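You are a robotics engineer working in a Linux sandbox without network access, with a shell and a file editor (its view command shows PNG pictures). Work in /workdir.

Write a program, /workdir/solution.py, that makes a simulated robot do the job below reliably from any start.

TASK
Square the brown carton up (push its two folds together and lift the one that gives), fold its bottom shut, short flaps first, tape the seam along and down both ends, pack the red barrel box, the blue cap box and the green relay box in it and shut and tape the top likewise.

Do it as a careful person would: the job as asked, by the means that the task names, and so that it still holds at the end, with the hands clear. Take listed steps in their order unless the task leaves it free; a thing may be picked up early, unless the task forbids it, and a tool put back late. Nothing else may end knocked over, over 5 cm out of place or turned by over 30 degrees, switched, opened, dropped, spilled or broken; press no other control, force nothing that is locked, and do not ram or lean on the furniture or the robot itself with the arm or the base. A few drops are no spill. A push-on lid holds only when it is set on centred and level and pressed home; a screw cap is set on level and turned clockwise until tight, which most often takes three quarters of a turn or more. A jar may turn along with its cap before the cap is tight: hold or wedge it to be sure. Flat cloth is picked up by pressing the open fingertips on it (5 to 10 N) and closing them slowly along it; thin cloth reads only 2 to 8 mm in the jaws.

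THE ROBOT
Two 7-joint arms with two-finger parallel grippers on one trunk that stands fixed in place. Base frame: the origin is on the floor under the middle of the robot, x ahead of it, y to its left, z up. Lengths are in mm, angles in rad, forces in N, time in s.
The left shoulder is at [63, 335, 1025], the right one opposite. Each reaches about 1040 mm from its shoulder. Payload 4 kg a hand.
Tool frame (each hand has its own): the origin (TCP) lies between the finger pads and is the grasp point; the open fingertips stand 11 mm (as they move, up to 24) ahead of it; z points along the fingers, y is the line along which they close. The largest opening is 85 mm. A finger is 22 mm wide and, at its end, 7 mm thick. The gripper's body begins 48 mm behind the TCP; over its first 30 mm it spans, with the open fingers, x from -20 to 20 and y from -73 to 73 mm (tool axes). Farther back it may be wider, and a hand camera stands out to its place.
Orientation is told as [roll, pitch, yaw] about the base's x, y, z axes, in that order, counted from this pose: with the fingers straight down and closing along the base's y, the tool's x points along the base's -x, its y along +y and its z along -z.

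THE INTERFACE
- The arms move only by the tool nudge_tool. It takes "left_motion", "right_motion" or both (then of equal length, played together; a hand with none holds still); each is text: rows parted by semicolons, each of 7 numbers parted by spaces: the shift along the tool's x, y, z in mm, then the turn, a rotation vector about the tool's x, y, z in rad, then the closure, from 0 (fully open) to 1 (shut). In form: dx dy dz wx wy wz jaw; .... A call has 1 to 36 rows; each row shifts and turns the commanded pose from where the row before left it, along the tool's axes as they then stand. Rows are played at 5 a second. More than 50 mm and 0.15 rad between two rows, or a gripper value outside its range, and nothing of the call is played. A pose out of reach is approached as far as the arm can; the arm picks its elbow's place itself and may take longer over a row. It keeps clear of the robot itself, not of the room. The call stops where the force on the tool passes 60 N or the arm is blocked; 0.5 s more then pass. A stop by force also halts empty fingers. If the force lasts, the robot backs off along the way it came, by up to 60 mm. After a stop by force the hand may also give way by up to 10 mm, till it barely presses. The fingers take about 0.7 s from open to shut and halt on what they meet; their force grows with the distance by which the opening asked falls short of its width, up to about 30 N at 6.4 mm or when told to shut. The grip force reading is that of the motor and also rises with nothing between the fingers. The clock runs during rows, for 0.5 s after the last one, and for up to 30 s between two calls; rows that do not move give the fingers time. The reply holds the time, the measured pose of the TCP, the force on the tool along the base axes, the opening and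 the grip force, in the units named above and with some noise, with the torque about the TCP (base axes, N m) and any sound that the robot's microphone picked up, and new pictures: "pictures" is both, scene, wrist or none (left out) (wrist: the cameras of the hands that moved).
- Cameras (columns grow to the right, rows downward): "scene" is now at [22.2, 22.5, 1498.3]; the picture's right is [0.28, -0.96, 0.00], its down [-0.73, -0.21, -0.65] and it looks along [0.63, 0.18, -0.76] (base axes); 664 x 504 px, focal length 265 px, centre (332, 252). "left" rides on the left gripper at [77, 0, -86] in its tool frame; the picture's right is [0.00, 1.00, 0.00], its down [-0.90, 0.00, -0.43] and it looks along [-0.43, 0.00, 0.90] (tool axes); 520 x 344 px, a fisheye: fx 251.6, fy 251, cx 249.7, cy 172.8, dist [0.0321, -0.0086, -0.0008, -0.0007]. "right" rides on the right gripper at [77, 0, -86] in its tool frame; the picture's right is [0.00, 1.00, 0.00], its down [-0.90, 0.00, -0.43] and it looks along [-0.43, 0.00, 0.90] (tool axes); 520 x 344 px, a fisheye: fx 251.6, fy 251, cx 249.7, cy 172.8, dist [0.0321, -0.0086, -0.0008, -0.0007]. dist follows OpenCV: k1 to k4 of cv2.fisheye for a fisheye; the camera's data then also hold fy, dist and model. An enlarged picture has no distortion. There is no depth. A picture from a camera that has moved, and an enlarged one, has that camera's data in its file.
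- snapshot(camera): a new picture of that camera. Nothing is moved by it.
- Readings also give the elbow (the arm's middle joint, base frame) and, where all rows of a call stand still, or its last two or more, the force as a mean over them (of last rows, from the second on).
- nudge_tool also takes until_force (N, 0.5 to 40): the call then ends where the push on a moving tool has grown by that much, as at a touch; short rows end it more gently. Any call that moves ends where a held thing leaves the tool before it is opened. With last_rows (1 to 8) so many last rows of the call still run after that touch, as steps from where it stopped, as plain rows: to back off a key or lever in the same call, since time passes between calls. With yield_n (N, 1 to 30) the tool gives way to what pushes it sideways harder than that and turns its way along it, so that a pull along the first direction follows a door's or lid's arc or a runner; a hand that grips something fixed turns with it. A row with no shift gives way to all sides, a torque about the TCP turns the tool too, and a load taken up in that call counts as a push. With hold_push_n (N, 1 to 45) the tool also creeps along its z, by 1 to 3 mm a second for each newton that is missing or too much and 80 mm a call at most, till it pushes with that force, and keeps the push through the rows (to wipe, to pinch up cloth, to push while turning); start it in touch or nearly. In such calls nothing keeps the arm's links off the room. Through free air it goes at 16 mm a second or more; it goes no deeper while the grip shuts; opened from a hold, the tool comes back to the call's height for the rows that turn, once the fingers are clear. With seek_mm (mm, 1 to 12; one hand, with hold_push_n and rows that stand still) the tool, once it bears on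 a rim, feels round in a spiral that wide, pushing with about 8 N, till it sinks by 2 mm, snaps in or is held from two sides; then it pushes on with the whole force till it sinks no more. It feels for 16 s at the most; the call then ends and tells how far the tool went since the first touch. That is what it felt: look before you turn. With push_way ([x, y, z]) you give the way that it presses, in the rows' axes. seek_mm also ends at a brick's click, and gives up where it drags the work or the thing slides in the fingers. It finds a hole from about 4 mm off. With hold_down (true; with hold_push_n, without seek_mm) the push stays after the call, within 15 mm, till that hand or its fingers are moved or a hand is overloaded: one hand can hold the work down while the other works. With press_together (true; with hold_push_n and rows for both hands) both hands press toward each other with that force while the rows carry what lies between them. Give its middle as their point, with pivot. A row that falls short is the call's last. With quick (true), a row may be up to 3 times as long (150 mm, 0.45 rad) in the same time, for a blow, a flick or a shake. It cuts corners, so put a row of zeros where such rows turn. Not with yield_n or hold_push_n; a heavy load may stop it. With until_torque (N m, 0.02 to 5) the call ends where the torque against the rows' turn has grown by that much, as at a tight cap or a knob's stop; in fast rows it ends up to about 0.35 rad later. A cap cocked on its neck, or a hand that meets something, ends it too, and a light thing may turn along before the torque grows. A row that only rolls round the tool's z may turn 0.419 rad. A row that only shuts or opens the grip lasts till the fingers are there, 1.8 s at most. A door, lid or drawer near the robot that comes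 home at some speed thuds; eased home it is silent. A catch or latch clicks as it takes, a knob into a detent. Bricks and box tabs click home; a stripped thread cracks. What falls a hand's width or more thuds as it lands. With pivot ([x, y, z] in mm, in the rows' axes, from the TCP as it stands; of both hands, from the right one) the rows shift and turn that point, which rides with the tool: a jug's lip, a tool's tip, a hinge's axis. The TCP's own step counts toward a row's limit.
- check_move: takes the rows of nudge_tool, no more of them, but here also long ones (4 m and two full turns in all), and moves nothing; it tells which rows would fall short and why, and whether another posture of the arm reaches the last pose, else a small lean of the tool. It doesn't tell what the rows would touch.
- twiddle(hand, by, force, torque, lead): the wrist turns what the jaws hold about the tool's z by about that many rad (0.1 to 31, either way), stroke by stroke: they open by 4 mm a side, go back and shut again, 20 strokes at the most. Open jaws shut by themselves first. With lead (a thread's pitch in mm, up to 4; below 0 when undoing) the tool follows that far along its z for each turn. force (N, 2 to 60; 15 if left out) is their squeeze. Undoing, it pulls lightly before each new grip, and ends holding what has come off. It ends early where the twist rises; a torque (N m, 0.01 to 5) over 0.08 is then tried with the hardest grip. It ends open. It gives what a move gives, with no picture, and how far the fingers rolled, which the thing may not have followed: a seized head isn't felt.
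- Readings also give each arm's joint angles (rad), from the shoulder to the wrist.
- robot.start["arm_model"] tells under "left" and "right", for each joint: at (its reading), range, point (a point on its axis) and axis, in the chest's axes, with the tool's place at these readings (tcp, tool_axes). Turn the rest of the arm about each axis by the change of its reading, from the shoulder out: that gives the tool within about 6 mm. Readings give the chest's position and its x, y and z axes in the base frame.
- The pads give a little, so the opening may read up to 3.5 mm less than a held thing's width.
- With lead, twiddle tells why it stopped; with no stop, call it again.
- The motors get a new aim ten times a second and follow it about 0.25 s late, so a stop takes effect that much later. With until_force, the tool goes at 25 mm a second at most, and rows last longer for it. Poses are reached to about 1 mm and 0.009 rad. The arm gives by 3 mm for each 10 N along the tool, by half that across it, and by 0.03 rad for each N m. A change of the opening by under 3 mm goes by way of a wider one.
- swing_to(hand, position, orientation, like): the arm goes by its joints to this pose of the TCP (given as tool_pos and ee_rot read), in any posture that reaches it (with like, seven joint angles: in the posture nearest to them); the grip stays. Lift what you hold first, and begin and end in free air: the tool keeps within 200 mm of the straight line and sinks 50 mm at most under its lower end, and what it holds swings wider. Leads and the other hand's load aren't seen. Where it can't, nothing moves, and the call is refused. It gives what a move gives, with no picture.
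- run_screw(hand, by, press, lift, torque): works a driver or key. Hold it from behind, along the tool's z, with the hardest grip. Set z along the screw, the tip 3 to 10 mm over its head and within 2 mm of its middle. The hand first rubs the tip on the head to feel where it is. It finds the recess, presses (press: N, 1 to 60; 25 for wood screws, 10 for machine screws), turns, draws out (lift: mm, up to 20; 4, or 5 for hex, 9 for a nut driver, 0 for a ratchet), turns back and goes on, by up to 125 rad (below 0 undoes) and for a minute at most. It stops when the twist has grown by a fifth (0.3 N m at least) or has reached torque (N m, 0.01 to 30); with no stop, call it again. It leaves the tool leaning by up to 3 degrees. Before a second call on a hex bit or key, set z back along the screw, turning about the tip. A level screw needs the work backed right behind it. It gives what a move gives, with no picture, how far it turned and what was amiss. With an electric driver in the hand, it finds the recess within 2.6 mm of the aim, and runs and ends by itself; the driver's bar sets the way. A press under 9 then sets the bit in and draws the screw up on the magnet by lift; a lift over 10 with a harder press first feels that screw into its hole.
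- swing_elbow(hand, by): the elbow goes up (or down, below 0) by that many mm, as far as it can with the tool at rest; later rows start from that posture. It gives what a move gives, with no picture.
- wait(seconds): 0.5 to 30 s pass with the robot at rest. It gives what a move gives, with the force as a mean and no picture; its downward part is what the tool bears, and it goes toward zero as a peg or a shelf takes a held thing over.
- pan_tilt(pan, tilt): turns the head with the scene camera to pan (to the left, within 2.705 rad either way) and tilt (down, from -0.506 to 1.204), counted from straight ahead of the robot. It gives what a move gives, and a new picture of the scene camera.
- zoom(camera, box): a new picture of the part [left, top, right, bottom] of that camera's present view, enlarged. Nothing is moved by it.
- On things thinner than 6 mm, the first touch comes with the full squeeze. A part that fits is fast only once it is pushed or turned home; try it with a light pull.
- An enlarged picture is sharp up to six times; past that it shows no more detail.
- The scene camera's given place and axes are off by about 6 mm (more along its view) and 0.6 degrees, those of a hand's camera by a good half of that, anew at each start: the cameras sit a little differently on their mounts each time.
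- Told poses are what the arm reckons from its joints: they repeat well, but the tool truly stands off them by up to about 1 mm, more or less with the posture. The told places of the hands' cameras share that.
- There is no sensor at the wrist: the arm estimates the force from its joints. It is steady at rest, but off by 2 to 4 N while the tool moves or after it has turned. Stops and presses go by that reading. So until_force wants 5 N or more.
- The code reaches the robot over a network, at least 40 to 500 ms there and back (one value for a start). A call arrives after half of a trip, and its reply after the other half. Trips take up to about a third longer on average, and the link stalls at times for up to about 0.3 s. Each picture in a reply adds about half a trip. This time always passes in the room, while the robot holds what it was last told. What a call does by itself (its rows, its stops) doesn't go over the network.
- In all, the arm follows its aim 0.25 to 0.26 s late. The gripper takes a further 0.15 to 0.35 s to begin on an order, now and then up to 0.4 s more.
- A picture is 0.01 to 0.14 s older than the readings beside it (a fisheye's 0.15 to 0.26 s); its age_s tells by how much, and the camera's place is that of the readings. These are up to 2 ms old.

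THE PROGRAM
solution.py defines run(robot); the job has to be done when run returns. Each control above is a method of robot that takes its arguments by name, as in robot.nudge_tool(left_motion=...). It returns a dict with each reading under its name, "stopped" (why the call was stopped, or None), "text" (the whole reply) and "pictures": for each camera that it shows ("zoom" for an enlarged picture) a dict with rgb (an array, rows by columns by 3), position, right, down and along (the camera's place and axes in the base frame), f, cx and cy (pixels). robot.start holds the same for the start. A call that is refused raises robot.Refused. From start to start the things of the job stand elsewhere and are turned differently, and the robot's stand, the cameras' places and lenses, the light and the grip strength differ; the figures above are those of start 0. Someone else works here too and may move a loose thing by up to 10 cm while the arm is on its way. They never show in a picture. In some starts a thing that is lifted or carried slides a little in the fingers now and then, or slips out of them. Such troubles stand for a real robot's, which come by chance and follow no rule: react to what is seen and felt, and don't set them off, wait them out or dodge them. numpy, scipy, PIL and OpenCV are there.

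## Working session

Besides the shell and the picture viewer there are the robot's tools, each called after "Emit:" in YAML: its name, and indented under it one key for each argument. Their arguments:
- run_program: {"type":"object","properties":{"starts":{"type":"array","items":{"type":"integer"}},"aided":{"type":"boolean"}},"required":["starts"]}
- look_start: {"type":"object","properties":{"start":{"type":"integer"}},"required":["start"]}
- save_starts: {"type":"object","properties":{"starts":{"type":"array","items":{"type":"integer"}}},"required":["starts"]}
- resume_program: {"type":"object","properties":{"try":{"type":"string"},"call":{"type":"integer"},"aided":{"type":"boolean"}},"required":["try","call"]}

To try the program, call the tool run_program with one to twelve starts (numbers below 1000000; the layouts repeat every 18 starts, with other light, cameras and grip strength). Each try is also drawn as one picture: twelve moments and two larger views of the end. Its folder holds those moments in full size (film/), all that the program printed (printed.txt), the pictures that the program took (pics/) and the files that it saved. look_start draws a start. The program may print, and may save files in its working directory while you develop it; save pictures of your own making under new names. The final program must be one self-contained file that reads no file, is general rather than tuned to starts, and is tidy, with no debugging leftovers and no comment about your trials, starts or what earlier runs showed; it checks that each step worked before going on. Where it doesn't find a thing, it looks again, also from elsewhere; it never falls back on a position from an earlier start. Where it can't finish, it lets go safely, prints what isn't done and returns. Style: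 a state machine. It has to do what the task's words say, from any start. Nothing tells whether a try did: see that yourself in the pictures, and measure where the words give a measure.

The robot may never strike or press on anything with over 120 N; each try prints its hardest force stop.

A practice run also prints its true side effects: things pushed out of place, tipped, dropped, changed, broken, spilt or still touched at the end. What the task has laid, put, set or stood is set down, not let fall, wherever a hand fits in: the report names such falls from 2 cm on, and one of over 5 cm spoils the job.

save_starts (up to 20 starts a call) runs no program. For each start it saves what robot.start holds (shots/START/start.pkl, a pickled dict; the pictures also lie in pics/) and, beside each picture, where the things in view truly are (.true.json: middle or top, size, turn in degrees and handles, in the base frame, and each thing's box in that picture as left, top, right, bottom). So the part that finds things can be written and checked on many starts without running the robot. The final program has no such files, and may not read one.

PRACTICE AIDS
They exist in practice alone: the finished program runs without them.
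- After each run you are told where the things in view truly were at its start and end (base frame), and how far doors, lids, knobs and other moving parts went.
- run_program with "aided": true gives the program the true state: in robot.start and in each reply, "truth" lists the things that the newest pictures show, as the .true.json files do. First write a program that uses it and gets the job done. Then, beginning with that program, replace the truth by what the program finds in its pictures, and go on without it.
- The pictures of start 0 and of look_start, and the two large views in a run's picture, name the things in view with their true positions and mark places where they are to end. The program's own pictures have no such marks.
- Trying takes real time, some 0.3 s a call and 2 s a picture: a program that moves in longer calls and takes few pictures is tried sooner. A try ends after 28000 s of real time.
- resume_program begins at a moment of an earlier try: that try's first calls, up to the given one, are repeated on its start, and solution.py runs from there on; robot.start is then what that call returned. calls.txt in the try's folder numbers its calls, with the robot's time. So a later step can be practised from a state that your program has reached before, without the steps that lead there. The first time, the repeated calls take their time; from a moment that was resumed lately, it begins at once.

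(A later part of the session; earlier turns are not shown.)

Emit:
run_program:
  starts: [0,1,2,3,4,5,6,8]
  aided: true

```text
start 0: the program crashed; ended at 10 s after 4 calls; force stops 0; side effects: w gun is still touched; picture: runs/027_start0/film.png
truly, at the start (base frame, mm): brown carton middle [595.0, 85.0, 742.0], turned -90.0 degrees; red barrel box middle [557.0, 268.0, 755.0], turned 126.0 degrees; brown carton inside top [553.0, 85.0, 818.0], turned -90.0 degrees; blue cap box middle [609.0, 408.0, 758.0], turned -42.0 degrees; green relay box middle [746.0, 320.0, 756.0], turned -67.0 degrees; brown carton back bottom flap middle [509.0, -65.0, 751.0], turned to 0.0 degrees (shut 90.0, open 0.0); brown carton front bottom flap middle [509.0, 85.0, 742.0], turned to 0.0 degrees (shut 90.0, open 0.0); brown carton left bottom flap middle [513.0, 120.0, 748.0], turned to 0.0 degrees (shut 90.0, open 0.0); brown carton left wall middle [595.0, 120.0, 748.0], turned to 2.0 degrees (shut 90.0, open 0.0); brown carton back wall middle [595.0, -65.0, 751.0], turned to 178.0 degrees (shut 90.0, open 0.0); brown carton left top flap middle [677.0, 120.0, 748.0], turned to 0.0 degrees (shut 90.0, open 0.0); brown carton front top flap middle [681.0, 85.0, 742.0], turned to 0.0 degrees (shut 90.0, open 0.0); brown carton back top flap middle [681.0, -65.0, 751.0], turned to 0.0 degrees (shut 90.0, open 0.0)
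truly, at the end (base frame, mm): brown carton middle [595.0, 85.0, 742.0], turned -90.0 degrees; red barrel box middle [557.0, 268.0, 755.0], turned 126.0 degrees; brown carton inside top [553.0, 85.0, 818.0], turned -90.0 degrees; blue cap box middle [609.0, 408.0, 758.0], turned -42.0 degrees; green relay box middle [746.0, 320.0, 756.0], turned -67.0 degrees; red tape gun middle [609.0, -331.0, 769.0], turned 10.0 degrees; wide-bore barrel middle [600.0, -560.0, 752.0], turned -90.0 degrees; brown carton right wall middle [595.0, -100.0, 744.0], turned to 2.0 degrees (shut 90.0, open 0.0); brown carton right bottom flap middle [513.0, -100.0, 744.0], turned to -0.0 degrees (shut 90.0, open 0.0); wide-bore barrel middle [530.0, -630.0, 752.0], turned -10.0 degrees; narrow-bore barrel middle [685.0, -620.0, 752.0], turned -50.0 degrees; brown carton back wall middle [595.0, -65.0, 751.0], turned to 178.0 degrees (shut 90.0, open 0.0); brown carton back bottom flap middle [509.0, -65.0, 751.0], turned to 0.0 degrees (shut 90.0, open 0.0); brown carton back top flap middle [681.0, -65.0, 751.0], turned to 0.0 degrees (shut 90.0, open 0.0); brown carton left bottom flap middle [513.0, 120.0, 748.0], turned to 0.0 degrees (shut 90.0, open 0.0); brown carton left wall middle [595.0, 120.0, 748.0], turned to 2.0 degrees (shut 90.0, open 0.0)
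truly, parts that move: brown carton back bottom flap turns from 90 (shut) to 0 (open) degrees: 0 at the start, 0 to 0 on the way, 0 at the end; brown carton front bottom flap turns from 90 (shut) to 0 (open) degrees: 0 at the start, 0 to 0 on the way, 0 at the end; brown carton left bottom flap turns from 90 (shut) to 0 (open) degrees: 0 at the start, 0 to 0 on the way, 0 at the end; brown carton left wall turns from 90 (shut) to 0 (open) degrees: 2 at the start, 2 to 2 on the way, 2 at the end; brown carton back wall turns from 90 (shut) to 0 (open) degrees: 178 at the start, 178 to 178 on the way, 178 at the end; brown carton left top flap turns from 90 (shut) to 0 (open) degrees: 0 at the start, 0 to 0 on the way, 0 at the end; brown carton front top flap turns from 90 (shut) to 0 (open) degrees: 0 at the start, 0 to 0 on the way, 0 at the end; brown carton back top flap turns from 90 (shut) to 0 (open) degrees: 0 at the start, 0 to 0 on the way, 0 at the end
Traceback (most recent call last):
  File "solution.py", line 252, in run
    g.swmax['right']=50; g.path(right=W,step=12)
                         ~~~~~~^^^^^^^^^^^^^^^^^
  File "solution.py", line 108, in path
    if err>0.02: print('UNREACHABLE',h,k,n,q,dense[h][k][0]); raise RuntimeError('reach')
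                                                              ^^^^^^^^^^^^^^^^^^^^^^^^^^^
RuntimeError: reach

start 1: the program ran to its end; ended at 47 s after 11 calls; force stops 0; side effects: w gun is still touched; picture: runs/027_start1/film.png
truly, at the start (base frame, mm): brown carton middle [529.0, 109.0, 742.0], turned -77.0 degrees; red barrel box middle [394.0, 294.0, 755.0], turned 75.0 degrees; brown carton inside top [488.0, 100.0, 818.0], turned -77.0 degrees; blue cap box middle [565.0, 398.0, 758.0], turned -170.0 degrees; green relay box middle [695.0, 322.0, 756.0], turned 142.0 degrees; brown carton back bottom flap middle [478.0, -56.0, 751.0], turned to 0.0 degrees (shut 90.0, open 0.0); brown carton front bottom flap middle [445.0, 90.0, 742.0], turned to 0.0 degrees (shut 90.0, open 0.0); brown carton left bottom flap middle [441.0, 125.0, 748.0], turned to 0.0 degrees (shut 90.0, open 0.0); brown carton back wall middle [562.0, -37.0, 751.0], turned to 178.0 degrees (shut 90.0, open 0.0); brown carton left wall middle [521.0, 143.0, 748.0], turned to 2.0 degrees (shut 90.0, open 0.0); brown carton back top flap middle [647.0, -18.0, 751.0], turned to 0.0 degrees (shut 90.0, open 0.0); brown carton front top flap middle [613.0, 128.0, 742.0], turned to 0.0 degrees (shut 90.0, open 0.0); brown carton left top flap middle [602.0, 161.0, 748.0], turned to 0.0 degrees (shut 90.0, open 0.0)
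truly, at the end (base frame, mm): brown carton middle [529.0, 109.0, 742.0], turned -77.0 degrees; red barrel box middle [394.0, 294.0, 755.0], turned 75.0 degrees; brown carton inside top [488.0, 100.0, 818.0], turned -77.0 degrees; blue cap box middle [565.0, 398.0, 758.0], turned -170.0 degrees; green relay box middle [695.0, 322.0, 756.0], turned 142.0 degrees; red tape gun middle [572.0, -251.0, 1042.0], turned -88.0 degrees; brown carton back bottom flap middle [478.0, -56.0, 751.0], turned to 0.0 degrees (shut 90.0, open 0.0); brown carton back wall middle [562.0, -37.0, 751.0], turned to 178.0 degrees (shut 90.0, open 0.0); brown carton back top flap middle [647.0, -18.0, 751.0], turned to 0.0 degrees (shut 90.0, open 0.0)
truly, parts that move: brown carton back bottom flap turns from 90 (shut) to 0 (open) degrees: 0 at the start, 0 to 0 on the way, 0 at the end; brown carton front bottom flap turns from 90 (shut) to 0 (open) degrees: 0 at the start, 0 to 0 on the way, 0 at the end; brown carton left bottom flap turns from 90 (shut) to 0 (open) degrees: 0 at the start, 0 to 0 on the way, 0 at the end; brown carton back wall turns from 90 (shut) to 0 (open) degrees: 178 at the start, 178 to 178 on the way, 178 at the end; brown carton left wall turns from 90 (shut) to 0 (open) degrees: 2 at the start, 2 to 2 on the way, 2 at the end; brown carton back top flap turns from 90 (shut) to 0 (open) degrees: 0 at the start, 0 to 0 on the way, 0 at the end; brown carton front top flap turns from 90 (shut) to 0 (open) degrees: 0 at the start, 0 to 0 on the way, 0 at the end; brown carton left top flap turns from 90 (shut) to 0 (open) degrees: 0 at the start, 0 to 0 on the way, 0 at the end
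35.2 [-0.  1. -0.] [-0.  2.  1.] [0. 1. 1.] [-0.  2.  0.] [-0.  1.  0.] [0. 1. 1.] [0. 1. 1.]

start 2: the program crashed; ended at 12 s after 4 calls; force stops 0; side effects: w gun is still touched; picture: runs/027_start2/film.png
truly, at the start (base frame, mm): brown carton middle [609.0, 67.0, 742.0], turned -90.0 degrees; red barrel box middle [492.0, 369.0, 755.0], turned 170.0 degrees; brown carton inside top [566.0, 67.0, 818.0], turned -90.0 degrees; blue cap box middle [788.0, 323.0, 758.0], turned -32.0 degrees; green relay box middle [647.0, 330.0, 756.0], turned 145.0 degrees; brown carton back bottom flap middle [521.0, -83.0, 751.0], turned to 0.0 degrees (shut 90.0, open 0.0); brown carton back wall middle [607.0, -83.0, 751.0], turned to 178.0 degrees (shut 90.0, open 0.0); brown carton back top flap middle [694.0, -84.0, 751.0], turned to 0.0 degrees (shut 90.0, open 0.0); brown carton front bottom flap middle [522.0, 67.0, 742.0], turned to 0.0 degrees (shut 90.0, open 0.0); brown carton left bottom flap middle [526.0, 102.0, 748.0], turned to 0.0 degrees (shut 90.0, open 0.0); brown carton left wall middle [609.0, 102.0, 748.0], turned to 2.0 degrees (shut 90.0, open 0.0); brown carton front top flap middle [695.0, 66.0, 742.0], turned to 0.0 degrees (shut 90.0, open 0.0); brown carton left top flap middle [691.0, 101.0, 748.0], turned to 0.0 degrees (shut 90.0, open 0.0); red tape gun middle [609.0, -331.0, 769.0], turned 10.0 degrees; leaflet middle [919.0, 10.0, 873.0], turned -90.0 degrees
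truly, at the end (base frame, mm): brown carton middle [609.0, 67.0, 742.0], turned -90.0 degrees; red barrel box middle [492.0, 369.0, 755.0], turned 170.0 degrees; brown carton inside top [566.0, 67.0, 818.0], turned -90.0 degrees; blue cap box middle [788.0, 323.0, 758.0], turned -32.0 degrees; green relay box middle [647.0, 330.0, 756.0], turned 145.0 degrees; red tape gun middle [609.0, -331.0, 769.0], turned 10.0 degrees; wide-bore barrel middle [600.0, -560.0, 752.0], turned -90.0 degrees; brown carton right bottom flap middle [524.0, -118.0, 744.0], turned to -0.0 degrees (shut 90.0, open 0.0); brown carton back wall middle [607.0, -83.0, 751.0], turned to 178.0 degrees (shut 90.0, open 0.0); wide-bore barrel middle [530.0, -630.0, 752.0], turned -10.0 degrees; brown carton back bottom flap middle [521.0, -83.0, 751.0], turned to 0.0 degrees (shut 90.0, open 0.0); narrow-bore barrel middle [685.0, -620.0, 752.0], turned -50.0 degrees; brown carton back top flap middle [694.0, -84.0, 751.0], turned to 0.0 degrees (shut 90.0, open 0.0); brown carton left bottom flap middle [526.0, 102.0, 748.0], turned to 0.0 degrees (shut 90.0, open 0.0); brown carton left wall middle [609.0, 102.0, 748.0], turned to 2.0 degrees (shut 90.0, open 0.0); brown carton front bottom flap middle [522.0, 67.0, 742.0], turned to 0.0 degrees (shut 90.0, open 0.0)
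truly, parts that move: brown carton back bottom flap turns from 90 (shut) to 0 (open) degrees: 0 at the start, 0 to 0 on the way, 0 at the end; brown carton back wall turns from 90 (shut) to 0 (open) degrees: 178 at the start, 178 to 178 on the way, 178 at the end; brown carton back top flap turns from 90 (shut) to 0 (open) degrees: 0 at the start, 0 to 0 on the way, 0 at the end; brown carton front bottom flap turns from 90 (shut) to 0 (open) degrees: 0 at the start, 0 to 0 on the way, 0 at the end; brown carton left bottom flap turns from 90 (shut) to 0 (open) degrees: 0 at the start, 0 to 0 on the way, 0 at the end; brown carton left wall turns from 90 (shut) to 0 (open) degrees: 2 at the start, 2 to 2 on the way, 2 at the end; brown carton front top flap turns from 90 (shut) to 0 (open) degrees: 0 at the start, 0 to 0 on the way, 0 at the end; brown carton left top flap turns from 90 (shut) to 0 (open) degrees: 0 at the start, 0 to 0 on the way, 0 at the end
Traceback (most recent call last):
  File "solution.py", line 252, in run
    g.swmax['right']=50; g.path(right=W,step=12)
                         ~~~~~~^^^^^^^^^^^^^^^^^
  File "solution.py", line 108, in path
    if err>0.02: print('UNREACHABLE',h,k,n,q,dense[h][k][0]); raise RuntimeError('reach')
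                                                              ^^^^^^^^^^^^^^^^^^^^^^^^^^^
RuntimeError: reach

start 3: the program ran to its end; ended at 45 s after 12 calls; force stops 0; side effects: w gun is still touched; picture: runs/027_start3/film.png
truly, at the start (base frame, mm): brown carton middle [538.0, 5.0, 742.0], turned -93.0 degrees; red barrel box middle [413.0, 304.0, 755.0], turned -98.0 degrees; brown carton inside top [496.0, 7.0, 818.0], turned -93.0 degrees; blue cap box middle [616.0, 315.0, 758.0], turned 71.0 degrees; green relay box middle [580.0, 183.0, 756.0], turned -177.0 degrees; brown carton back wall middle [530.0, -145.0, 751.0], turned to 178.0 degrees (shut 90.0, open 0.0); brown carton back top flap middle [617.0, -149.0, 751.0], turned to 0.0 degrees (shut 90.0, open 0.0); brown carton back bottom flap middle [444.0, -141.0, 751.0], turned to 0.0 degrees (shut 90.0, open 0.0); brown carton left wall middle [540.0, 40.0, 748.0], turned to 2.0 degrees (shut 90.0, open 0.0); brown carton front top flap middle [624.0, 1.0, 742.0], turned to 0.0 degrees (shut 90.0, open 0.0); brown carton front bottom flap middle [452.0, 9.0, 742.0], turned to 0.0 degrees (shut 90.0, open 0.0); brown carton left top flap middle [622.0, 36.0, 748.0], turned to 0.0 degrees (shut 90.0, open 0.0); brown carton left bottom flap middle [457.0, 44.0, 748.0], turned to 0.0 degrees (shut 90.0, open 0.0); leaflet middle [857.0, -103.0, 873.0], turned -84.0 degrees; red tape gun middle [559.0, -431.0, 769.0], turned 10.0 degrees
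truly, at the end (base frame, mm): brown carton middle [538.0, 5.0, 742.0], turned -93.0 degrees; red barrel box middle [413.0, 304.0, 755.0], turned -98.0 degrees; brown carton inside top [496.0, 7.0, 818.0], turned -93.0 degrees; blue cap box middle [616.0, 315.0, 758.0], turned 71.0 degrees; green relay box middle [580.0, 183.0, 756.0], turned -177.0 degrees; red tape gun middle [571.0, -250.0, 1041.0], turned -94.0 degrees; brown carton back wall middle [530.0, -145.0, 751.0], turned to 178.0 degrees (shut 90.0, open 0.0); brown carton back top flap middle [617.0, -149.0, 751.0], turned to 0.0 degrees (shut 90.0, open 0.0); brown carton left bottom flap middle [457.0, 44.0, 748.0], turned to 0.0 degrees (shut 90.0, open 0.0); brown carton back bottom flap middle [444.0, -141.0, 751.0], turned to 0.0 degrees (shut 90.0, open 0.0); brown carton left wall middle [540.0, 40.0, 748.0], turned to 2.0 degrees (shut 90.0, open 0.0); brown carton front bottom flap middle [452.0, 9.0, 742.0], turned to 0.0 degrees (shut 90.0, open 0.0); brown carton left top flap middle [622.0, 36.0, 748.0], turned to 0.0 degrees (shut 90.0, open 0.0); leaflet middle [857.0, -103.0, 873.0], turned -84.0 degrees; brown carton front top flap middle [624.0, 1.0, 742.0], turned to 0.0 degrees (shut 90.0, open 0.0)
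truly, parts that move: brown carton back wall turns from 90 (shut) to 0 (open) degrees: 178 at the start, 178 to 178 on the way, 178 at the end; brown carton back top flap turns from 90 (shut) to 0 (open) degrees: 0 at the start, 0 to 0 on the way, 0 at the end; brown carton back bottom flap turns from 90 (shut) to 0 (open) degrees: 0 at the start, 0 to 0 on the way, 0 at the end; brown carton left wall turns from 90 (shut) to 0 (open) degrees: 2 at the start, 2 to 2 on the way, 2 at the end; brown carton front top flap turns from 90 (shut) to 0 (open) degrees: 0 at the start, 0 to 0 on the way, 0 at the end; brown carton front bottom flap turns from 90 (shut) to 0 (open) degrees: 0 at the start, 0 to 0 on the way, 0 at the end; brown carton left top flap turns from 90 (shut) to 0 (open) degrees: 0 at the start, 0 to 0 on the way, 0 at the end; brown carton left bottom flap turns from 90 (shut) to 0 (open) degrees: 0 at the start, 0 to 0 on the way, 0 at the end
43.1 [-0.  0.  1.] [-0.  0.  0.] [-0. -0.  1.] [-0.  0.  0.] [-0.  1. -0.] [-0. -0.  0.] [-0.  0.  0.]

start 4: the program ran to its end; ended at 46 s after 12 calls; force stops 0; side effects: w gun is still touched; picture: runs/027_start4/film.png
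truly, at the start (base frame, mm): brown carton middle [535.0, 33.0, 742.0], turned -113.0 degrees; red barrel box middle [441.0, 229.0, 755.0], turned 166.0 degrees; brown carton inside top [496.0, 50.0, 818.0], turned -113.0 degrees; blue cap box middle [605.0, 215.0, 758.0], turned 99.0 degrees; green relay box middle [744.0, 297.0, 756.0], turned -71.0 degrees; brown carton back top flap middle [556.0, -138.0, 751.0], turned to 0.0 degrees (shut 90.0, open 0.0); brown carton back wall middle [477.0, -104.0, 751.0], turned to 178.0 degrees (shut 90.0, open 0.0); brown carton back bottom flap middle [397.0, -71.0, 751.0], turned to 0.0 degrees (shut 90.0, open 0.0); brown carton front top flap middle [615.0, 0.0, 742.0], turned to 0.0 degrees (shut 90.0, open 0.0); brown carton left top flap middle [625.0, 34.0, 748.0], turned to 0.0 degrees (shut 90.0, open 0.0); brown carton left wall middle [549.0, 66.0, 748.0], turned to 2.0 degrees (shut 90.0, open 0.0); brown carton left bottom flap middle [473.0, 98.0, 748.0], turned to 0.0 degrees (shut 90.0, open 0.0); brown carton front bottom flap middle [456.0, 67.0, 742.0], turned to 0.0 degrees (shut 90.0, open 0.0); leaflet middle [840.0, -31.0, 873.0], turned -83.0 degrees; red tape gun middle [559.0, -431.0, 769.0], turned 10.0 degrees
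truly, at the end (base frame, mm): brown carton middle [535.0, 33.0, 742.0], turned -113.0 degrees; red barrel box middle [441.0, 229.0, 755.0], turned 166.0 degrees; brown carton inside top [496.0, 50.0, 818.0], turned -113.0 degrees; blue cap box middle [605.0, 215.0, 758.0], turned 99.0 degrees; green relay box middle [744.0, 297.0, 756.0], turned -71.0 degrees; red tape gun middle [571.0, -250.0, 1041.0], turned 168.0 degrees; brown carton left bottom flap middle [473.0, 98.0, 748.0], turned to 0.0 degrees (shut 90.0, open 0.0); brown carton back top flap middle [556.0, -138.0, 751.0], turned to 0.0 degrees (shut 90.0, open 0.0); brown carton left wall middle [549.0, 66.0, 748.0], turned to 2.0 degrees (shut 90.0, open 0.0); brown carton back wall middle [477.0, -104.0, 751.0], turned to 178.0 degrees (shut 90.0, open 0.0); brown carton front bottom flap middle [456.0, 67.0, 742.0], turned to 0.0 degrees (shut 90.0, open 0.0); brown carton left top flap middle [625.0, 34.0, 748.0], turned to 0.0 degrees (shut 90.0, open 0.0); brown carton back bottom flap middle [397.0, -71.0, 751.0], turned to 0.0 degrees (shut 90.0, open 0.0); brown carton front top flap middle [615.0, 0.0, 742.0], turned to 0.0 degrees (shut 90.0, open 0.0); leaflet middle [840.0, -31.0, 873.0], turned -83.0 degrees
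truly, parts that move: brown carton back top flap turns from 90 (shut) to 0 (open) degrees: 0 at the start, 0 to 0 on the way, 0 at the end; brown carton back wall turns from 90 (shut) to 0 (open) degrees: 178 at the start, 178 to 178 on the way, 178 at the end; brown carton back bottom flap turns from 90 (shut) to 0 (open) degrees: 0 at the start, 0 to 0 on the way, 0 at the end; brown carton front top flap turns from 90 (shut) to 0 (open) degrees: 0 at the start, 0 to 0 on the way, 0 at the end; brown carton left top flap turns from 90 (shut) to 0 (open) degrees: 0 at the start, 0 to 0 on the way, 0 at the end; brown carton left wall turns from 90 (shut) to 0 (open) degrees: 2 at the start, 2 to 2 on the way, 2 at the end; brown carton left bottom flap turns from 90 (shut) to 0 (open) degrees: 0 at the start, 0 to 0 on the way, 0 at the end; brown carton front bottom flap turns from 90 (shut) to 0 (open) degrees: 0 at the start, 0 to 0 on the way, 0 at the end
33.7 [-0.  0.  0.] [-0.  1.  0.] [0. 1. 0.] [0. 0. 1.] [0. 0. 0.] [-0. -0.  1.] [ 1. -0.  0.]

start 5: the program ran to its end; ended at 50 s after 12 calls; force stops 0; side effects: w gun is still touched; picture: runs/027_start5/film.png
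truly, at the start (base frame, mm): brown carton middle [495.0, -15.0, 742.0], turned -90.0 degrees; red barrel box middle [408.0, 259.0, 755.0], turned 60.0 degrees; brown carton inside top [453.0, -15.0, 818.0], turned -90.0 degrees; blue cap box middle [473.0, 152.0, 758.0], turned 174.0 degrees; green relay box middle [650.0, 190.0, 756.0], turned -86.0 degrees; brown carton back wall middle [495.0, -165.0, 751.0], turned to 178.0 degrees (shut 90.0, open 0.0); brown carton back top flap middle [581.0, -165.0, 751.0], turned to 0.0 degrees (shut 90.0, open 0.0); brown carton back bottom flap middle [409.0, -165.0, 751.0], turned to 0.0 degrees (shut 90.0, open 0.0); brown carton front top flap middle [581.0, -15.0, 742.0], turned to 0.0 degrees (shut 90.0, open 0.0); brown carton left wall middle [495.0, 20.0, 748.0], turned to 2.0 degrees (shut 90.0, open 0.0); brown carton left top flap middle [577.0, 20.0, 748.0], turned to 0.0 degrees (shut 90.0, open 0.0); brown carton front bottom flap middle [409.0, -15.0, 742.0], turned to 0.0 degrees (shut 90.0, open 0.0); brown carton left bottom flap middle [413.0, 20.0, 748.0], turned to 0.0 degrees (shut 90.0, open 0.0); leaflet middle [819.0, -90.0, 873.0], turned -90.0 degrees; red tape gun middle [509.0, -431.0, 769.0], turned 10.0 degrees
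truly, at the end (base frame, mm): brown carton middle [495.0, -15.0, 742.0], turned -90.0 degrees; red barrel box middle [408.0, 259.0, 755.0], turned 60.0 degrees; brown carton inside top [453.0, -15.0, 818.0], turned -90.0 degrees; blue cap box middle [473.0, 152.0, 758.0], turned 174.0 degrees; green relay box middle [650.0, 190.0, 756.0], turned -86.0 degrees; red tape gun middle [571.0, -248.0, 1040.0], turned 88.0 degrees; brown carton left wall middle [495.0, 20.0, 748.0], turned to 2.0 degrees (shut 90.0, open 0.0); brown carton left bottom flap middle [413.0, 20.0, 748.0], turned to 0.0 degrees (shut 90.0, open 0.0); brown carton back top flap middle [581.0, -165.0, 751.0], turned to 0.0 degrees (shut 90.0, open 0.0); brown carton back wall middle [495.0, -165.0, 751.0], turned to 178.0 degrees (shut 90.0, open 0.0); brown carton left top flap middle [577.0, 20.0, 748.0], turned to 0.0 degrees (shut 90.0, open 0.0); brown carton back bottom flap middle [409.0, -165.0, 751.0], turned to 0.0 degrees (shut 90.0, open 0.0); brown carton front bottom flap middle [409.0, -15.0, 742.0], turned to 0.0 degrees (shut 90.0, open 0.0); brown carton front top flap middle [581.0, -15.0, 742.0], turned to 0.0 degrees (shut 90.0, open 0.0); leaflet middle [819.0, -90.0, 873.0], turned -90.0 degrees
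truly, parts that move: brown carton back wall turns from 90 (shut) to 0 (open) degrees: 178 at the start, 178 to 178 on the way, 178 at the end; brown carton back top flap turns from 90 (shut) to 0 (open) degrees: 0 at the start, 0 to 0 on the way, 0 at the end; brown carton back bottom flap turns from 90 (shut) to 0 (open) degrees: 0 at the start, 0 to 0 on the way, 0 at the end; brown carton front top flap turns from 90 (shut) to 0 (open) degrees: 0 at the start, 0 to 0 on the way, 0 at the end; brown carton left wall turns from 90 (shut) to 0 (open) degrees: 2 at the start, 2 to 2 on the way, 2 at the end; brown carton left top flap turns from 90 (shut) to 0 (open) degrees: 0 at the start, 0 to 0 on the way, 0 at the end; brown carton front bottom flap turns from 90 (shut) to 0 (open) degrees: 0 at the start, 0 to 0 on the way, 0 at the end; brown carton left bottom flap turns from 90 (shut) to 0 (open) degrees: 0 at the start, 0 to 0 on the way, 0 at the end
27.0 [ 1. -0. -1.] [ 1. -0. -2.] [ 0.  0. -1.] [ 0. -0. -1.] [ 0.  0. -1.] [ 1.  0. -1.] [ 1. -0. -1.]

start 6: the program ran to its end; ended at 42 s after 11 calls; force stops 0; side effects: w gun is still touched; picture: runs/027_start6/film.png
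truly, at the start (base frame, mm): brown carton middle [587.0, 12.0, 742.0], turned -73.0 degrees; red barrel box middle [417.0, 188.0, 755.0], turned -97.0 degrees; brown carton inside top [547.0, -1.0, 818.0], turned -73.0 degrees; blue cap box middle [542.0, 264.0, 758.0], turned 111.0 degrees; green relay box middle [701.0, 217.0, 756.0], turned 92.0 degrees; brown carton back bottom flap middle [549.0, -157.0, 751.0], turned to 0.0 degrees (shut 90.0, open 0.0); brown carton front bottom flap middle [504.0, -14.0, 742.0], turned to 0.0 degrees (shut 90.0, open 0.0); brown carton left bottom flap middle [498.0, 21.0, 748.0], turned to 0.0 degrees (shut 90.0, open 0.0); brown carton back wall middle [632.0, -131.0, 751.0], turned to 178.0 degrees (shut 90.0, open 0.0); brown carton left wall middle [576.0, 45.0, 748.0], turned to 2.0 degrees (shut 90.0, open 0.0); brown carton left top flap middle [655.0, 70.0, 748.0], turned to 0.0 degrees (shut 90.0, open 0.0); brown carton back top flap middle [714.0, -106.0, 751.0], turned to 0.0 degrees (shut 90.0, open 0.0); brown carton front top flap middle [669.0, 38.0, 742.0], turned to 0.0 degrees (shut 90.0, open 0.0); red tape gun middle [559.0, -381.0, 769.0], turned 10.0 degrees
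truly, at the end (base frame, mm): brown carton middle [587.0, 12.0, 742.0], turned -73.0 degrees; red barrel box middle [417.0, 188.0, 755.0], turned -97.0 degrees; brown carton inside top [547.0, -1.0, 818.0], turned -73.0 degrees; blue cap box middle [542.0, 264.0, 758.0], turned 111.0 degrees; green relay box middle [701.0, 217.0, 756.0], turned 92.0 degrees; red tape gun middle [570.0, -251.0, 1041.0], turned -107.0 degrees; brown carton back bottom flap middle [549.0, -157.0, 751.0], turned to 0.0 degrees (shut 90.0, open 0.0); brown carton back wall middle [632.0, -131.0, 751.0], turned to 178.0 degrees (shut 90.0, open 0.0); brown carton left wall middle [576.0, 45.0, 748.0], turned to 2.0 degrees (shut 90.0, open 0.0); brown carton left bottom flap middle [498.0, 21.0, 748.0], turned to 0.0 degrees (shut 90.0, open 0.0); brown carton back top flap middle [714.0, -106.0, 751.0], turned to 0.0 degrees (shut 90.0, open 0.0); brown carton left top flap middle [655.0, 70.0, 748.0], turned to 0.0 degrees (shut 90.0, open 0.0); brown carton front bottom flap middle [504.0, -14.0, 742.0], turned to 0.0 degrees (shut 90.0, open 0.0); brown carton front top flap middle [669.0, 38.0, 742.0], turned to 0.0 degrees (shut 90.0, open 0.0)
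truly, parts that move: brown carton back bottom flap turns from 90 (shut) to 0 (open) degrees: 0 at the start, 0 to 0 on the way, 0 at the end; brown carton front bottom flap turns from 90 (shut) to 0 (open) degrees: 0 at the start, 0 to 0 on the way, 0 at the end; brown carton left bottom flap turns from 90 (shut) to 0 (open) degrees: 0 at the start, 0 to 0 on the way, 0 at the end; brown carton back wall turns from 90 (shut) to 0 (open) degrees: 178 at the start, 178 to 178 on the way, 178 at the end; brown carton left wall turns from 90 (shut) to 0 (open) degrees: 2 at the start, 2 to 2 on the way, 2 at the end; brown carton left top flap turns from 90 (shut) to 0 (open) degrees: 0 at the start, 0 to 0 on the way, 0 at the end; brown carton back top flap turns from 90 (shut) to 0 (open) degrees: 0 at the start, 0 to 0 on the way, 0 at the end; brown carton front top flap turns from 90 (shut) to 0 (open) degrees: 0 at the start, 0 to 0 on the way, 0 at the end
41.9 [1. 0. 1.] [1. 0. 1.] [1. 0. 1.] [1. 1. 1.] [1. 0. 1.] [1. 1. 1.] [1. 0. 1.]

start 8: the program ran to its end; ended at 43 s after 11 calls; force stops 0; side effects: w gun is still touched; picture: runs/027_start8/film.png
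truly, at the start (base frame, mm): red barrel box middle [365.0, 296.0, 755.0], turned 135.0 degrees; brown carton inside top [488.0, 69.0, 818.0], turned -117.0 degrees; blue cap box middle [455.0, 422.0, 758.0], turned -97.0 degrees; green relay box middle [561.0, 238.0, 756.0], turned 43.0 degrees; brown carton back bottom flap middle [380.0, -44.0, 751.0], turned to 0.0 degrees (shut 90.0, open 0.0); brown carton back wall middle [457.0, -84.0, 751.0], turned to 178.0 degrees (shut 90.0, open 0.0); brown carton front bottom flap middle [449.0, 89.0, 742.0], turned to 0.0 degrees (shut 90.0, open 0.0); brown carton left bottom flap middle [468.0, 118.0, 748.0], turned to 0.0 degrees (shut 90.0, open 0.0); brown carton left wall middle [542.0, 81.0, 748.0], turned to 2.0 degrees (shut 90.0, open 0.0); brown carton back top flap middle [534.0, -123.0, 751.0], turned to 0.0 degrees (shut 90.0, open 0.0); brown carton front top flap middle [602.0, 10.0, 742.0], turned to 0.0 degrees (shut 90.0, open 0.0); brown carton left top flap middle [615.0, 43.0, 748.0], turned to 0.0 degrees (shut 90.0, open 0.0)
truly, at the end (base frame, mm): red barrel box middle [365.0, 296.0, 755.0], turned 135.0 degrees; brown carton inside top [488.0, 69.0, 818.0], turned -117.0 degrees; blue cap box middle [455.0, 422.0, 758.0], turned -97.0 degrees; green relay box middle [561.0, 238.0, 756.0], turned 43.0 degrees; red tape gun middle [571.0, -248.0, 1040.0], turned 88.0 degrees; brown carton back top flap middle [534.0, -123.0, 751.0], turned to 0.0 degrees (shut 90.0, open 0.0); brown carton left bottom flap middle [468.0, 118.0, 748.0], turned to 0.0 degrees (shut 90.0, open 0.0); brown carton back wall middle [457.0, -84.0, 751.0], turned to 178.0 degrees (shut 90.0, open 0.0);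 brown carton front bottom flap middle [449.0, 89.0, 742.0], turned to 0.0 degrees (shut 90.0, open 0.0); brown carton left wall middle [542.0, 81.0, 748.0], turned to 2.0 degrees (shut 90.0, open 0.0); brown carton back bottom flap middle [380.0, -44.0, 751.0], turned to 0.0 degrees (shut 90.0, open 0.0); brown carton front top flap middle [602.0, 10.0, 742.0], turned to 0.0 degrees (shut 90.0, open 0.0)
truly, parts that move: brown carton back bottom flap turns from 90 (shut) to 0 (open) degrees: 0 at the start, 0 to 0 on the way, 0 at the end; brown carton back wall turns from 90 (shut) to 0 (open) degrees: 178 at the start, 178 to 178 on the way, 178 at the end; brown carton front bottom flap turns from 90 (shut) to 0 (open) degrees: 0 at the start, 0 to 0 on the way, 0 at the end; brown carton left bottom flap turns from 90 (shut) to 0 (open) degrees: 0 at the start, 0 to 0 on the way, 0 at the end; brown carton left wall turns from 90 (shut) to 0 (open) degrees: 2 at the start, 2 to 2 on the way, 2 at the end; brown carton back top flap turns from 90 (shut) to 0 (open) degrees: 0 at the start, 0 to 0 on the way, 0 at the end; brown carton front top flap turns from 90 (shut) to 0 (open) degrees: 0 at the start, 0 to 0 on the way, 0 at the end; brown carton left top flap turns from 90 (shut) to 0 (open) degrees: 0 at the start, 0 to 0 on the way, 0 at the end
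24.7 [ 1. -1. -1.] [ 1.  1. -2.] [ 1.  0. -1.] [ 2.  0. -1.] [ 2.  1. -1.] [ 2.  1. -2.] [ 1.  1. -2.]
```

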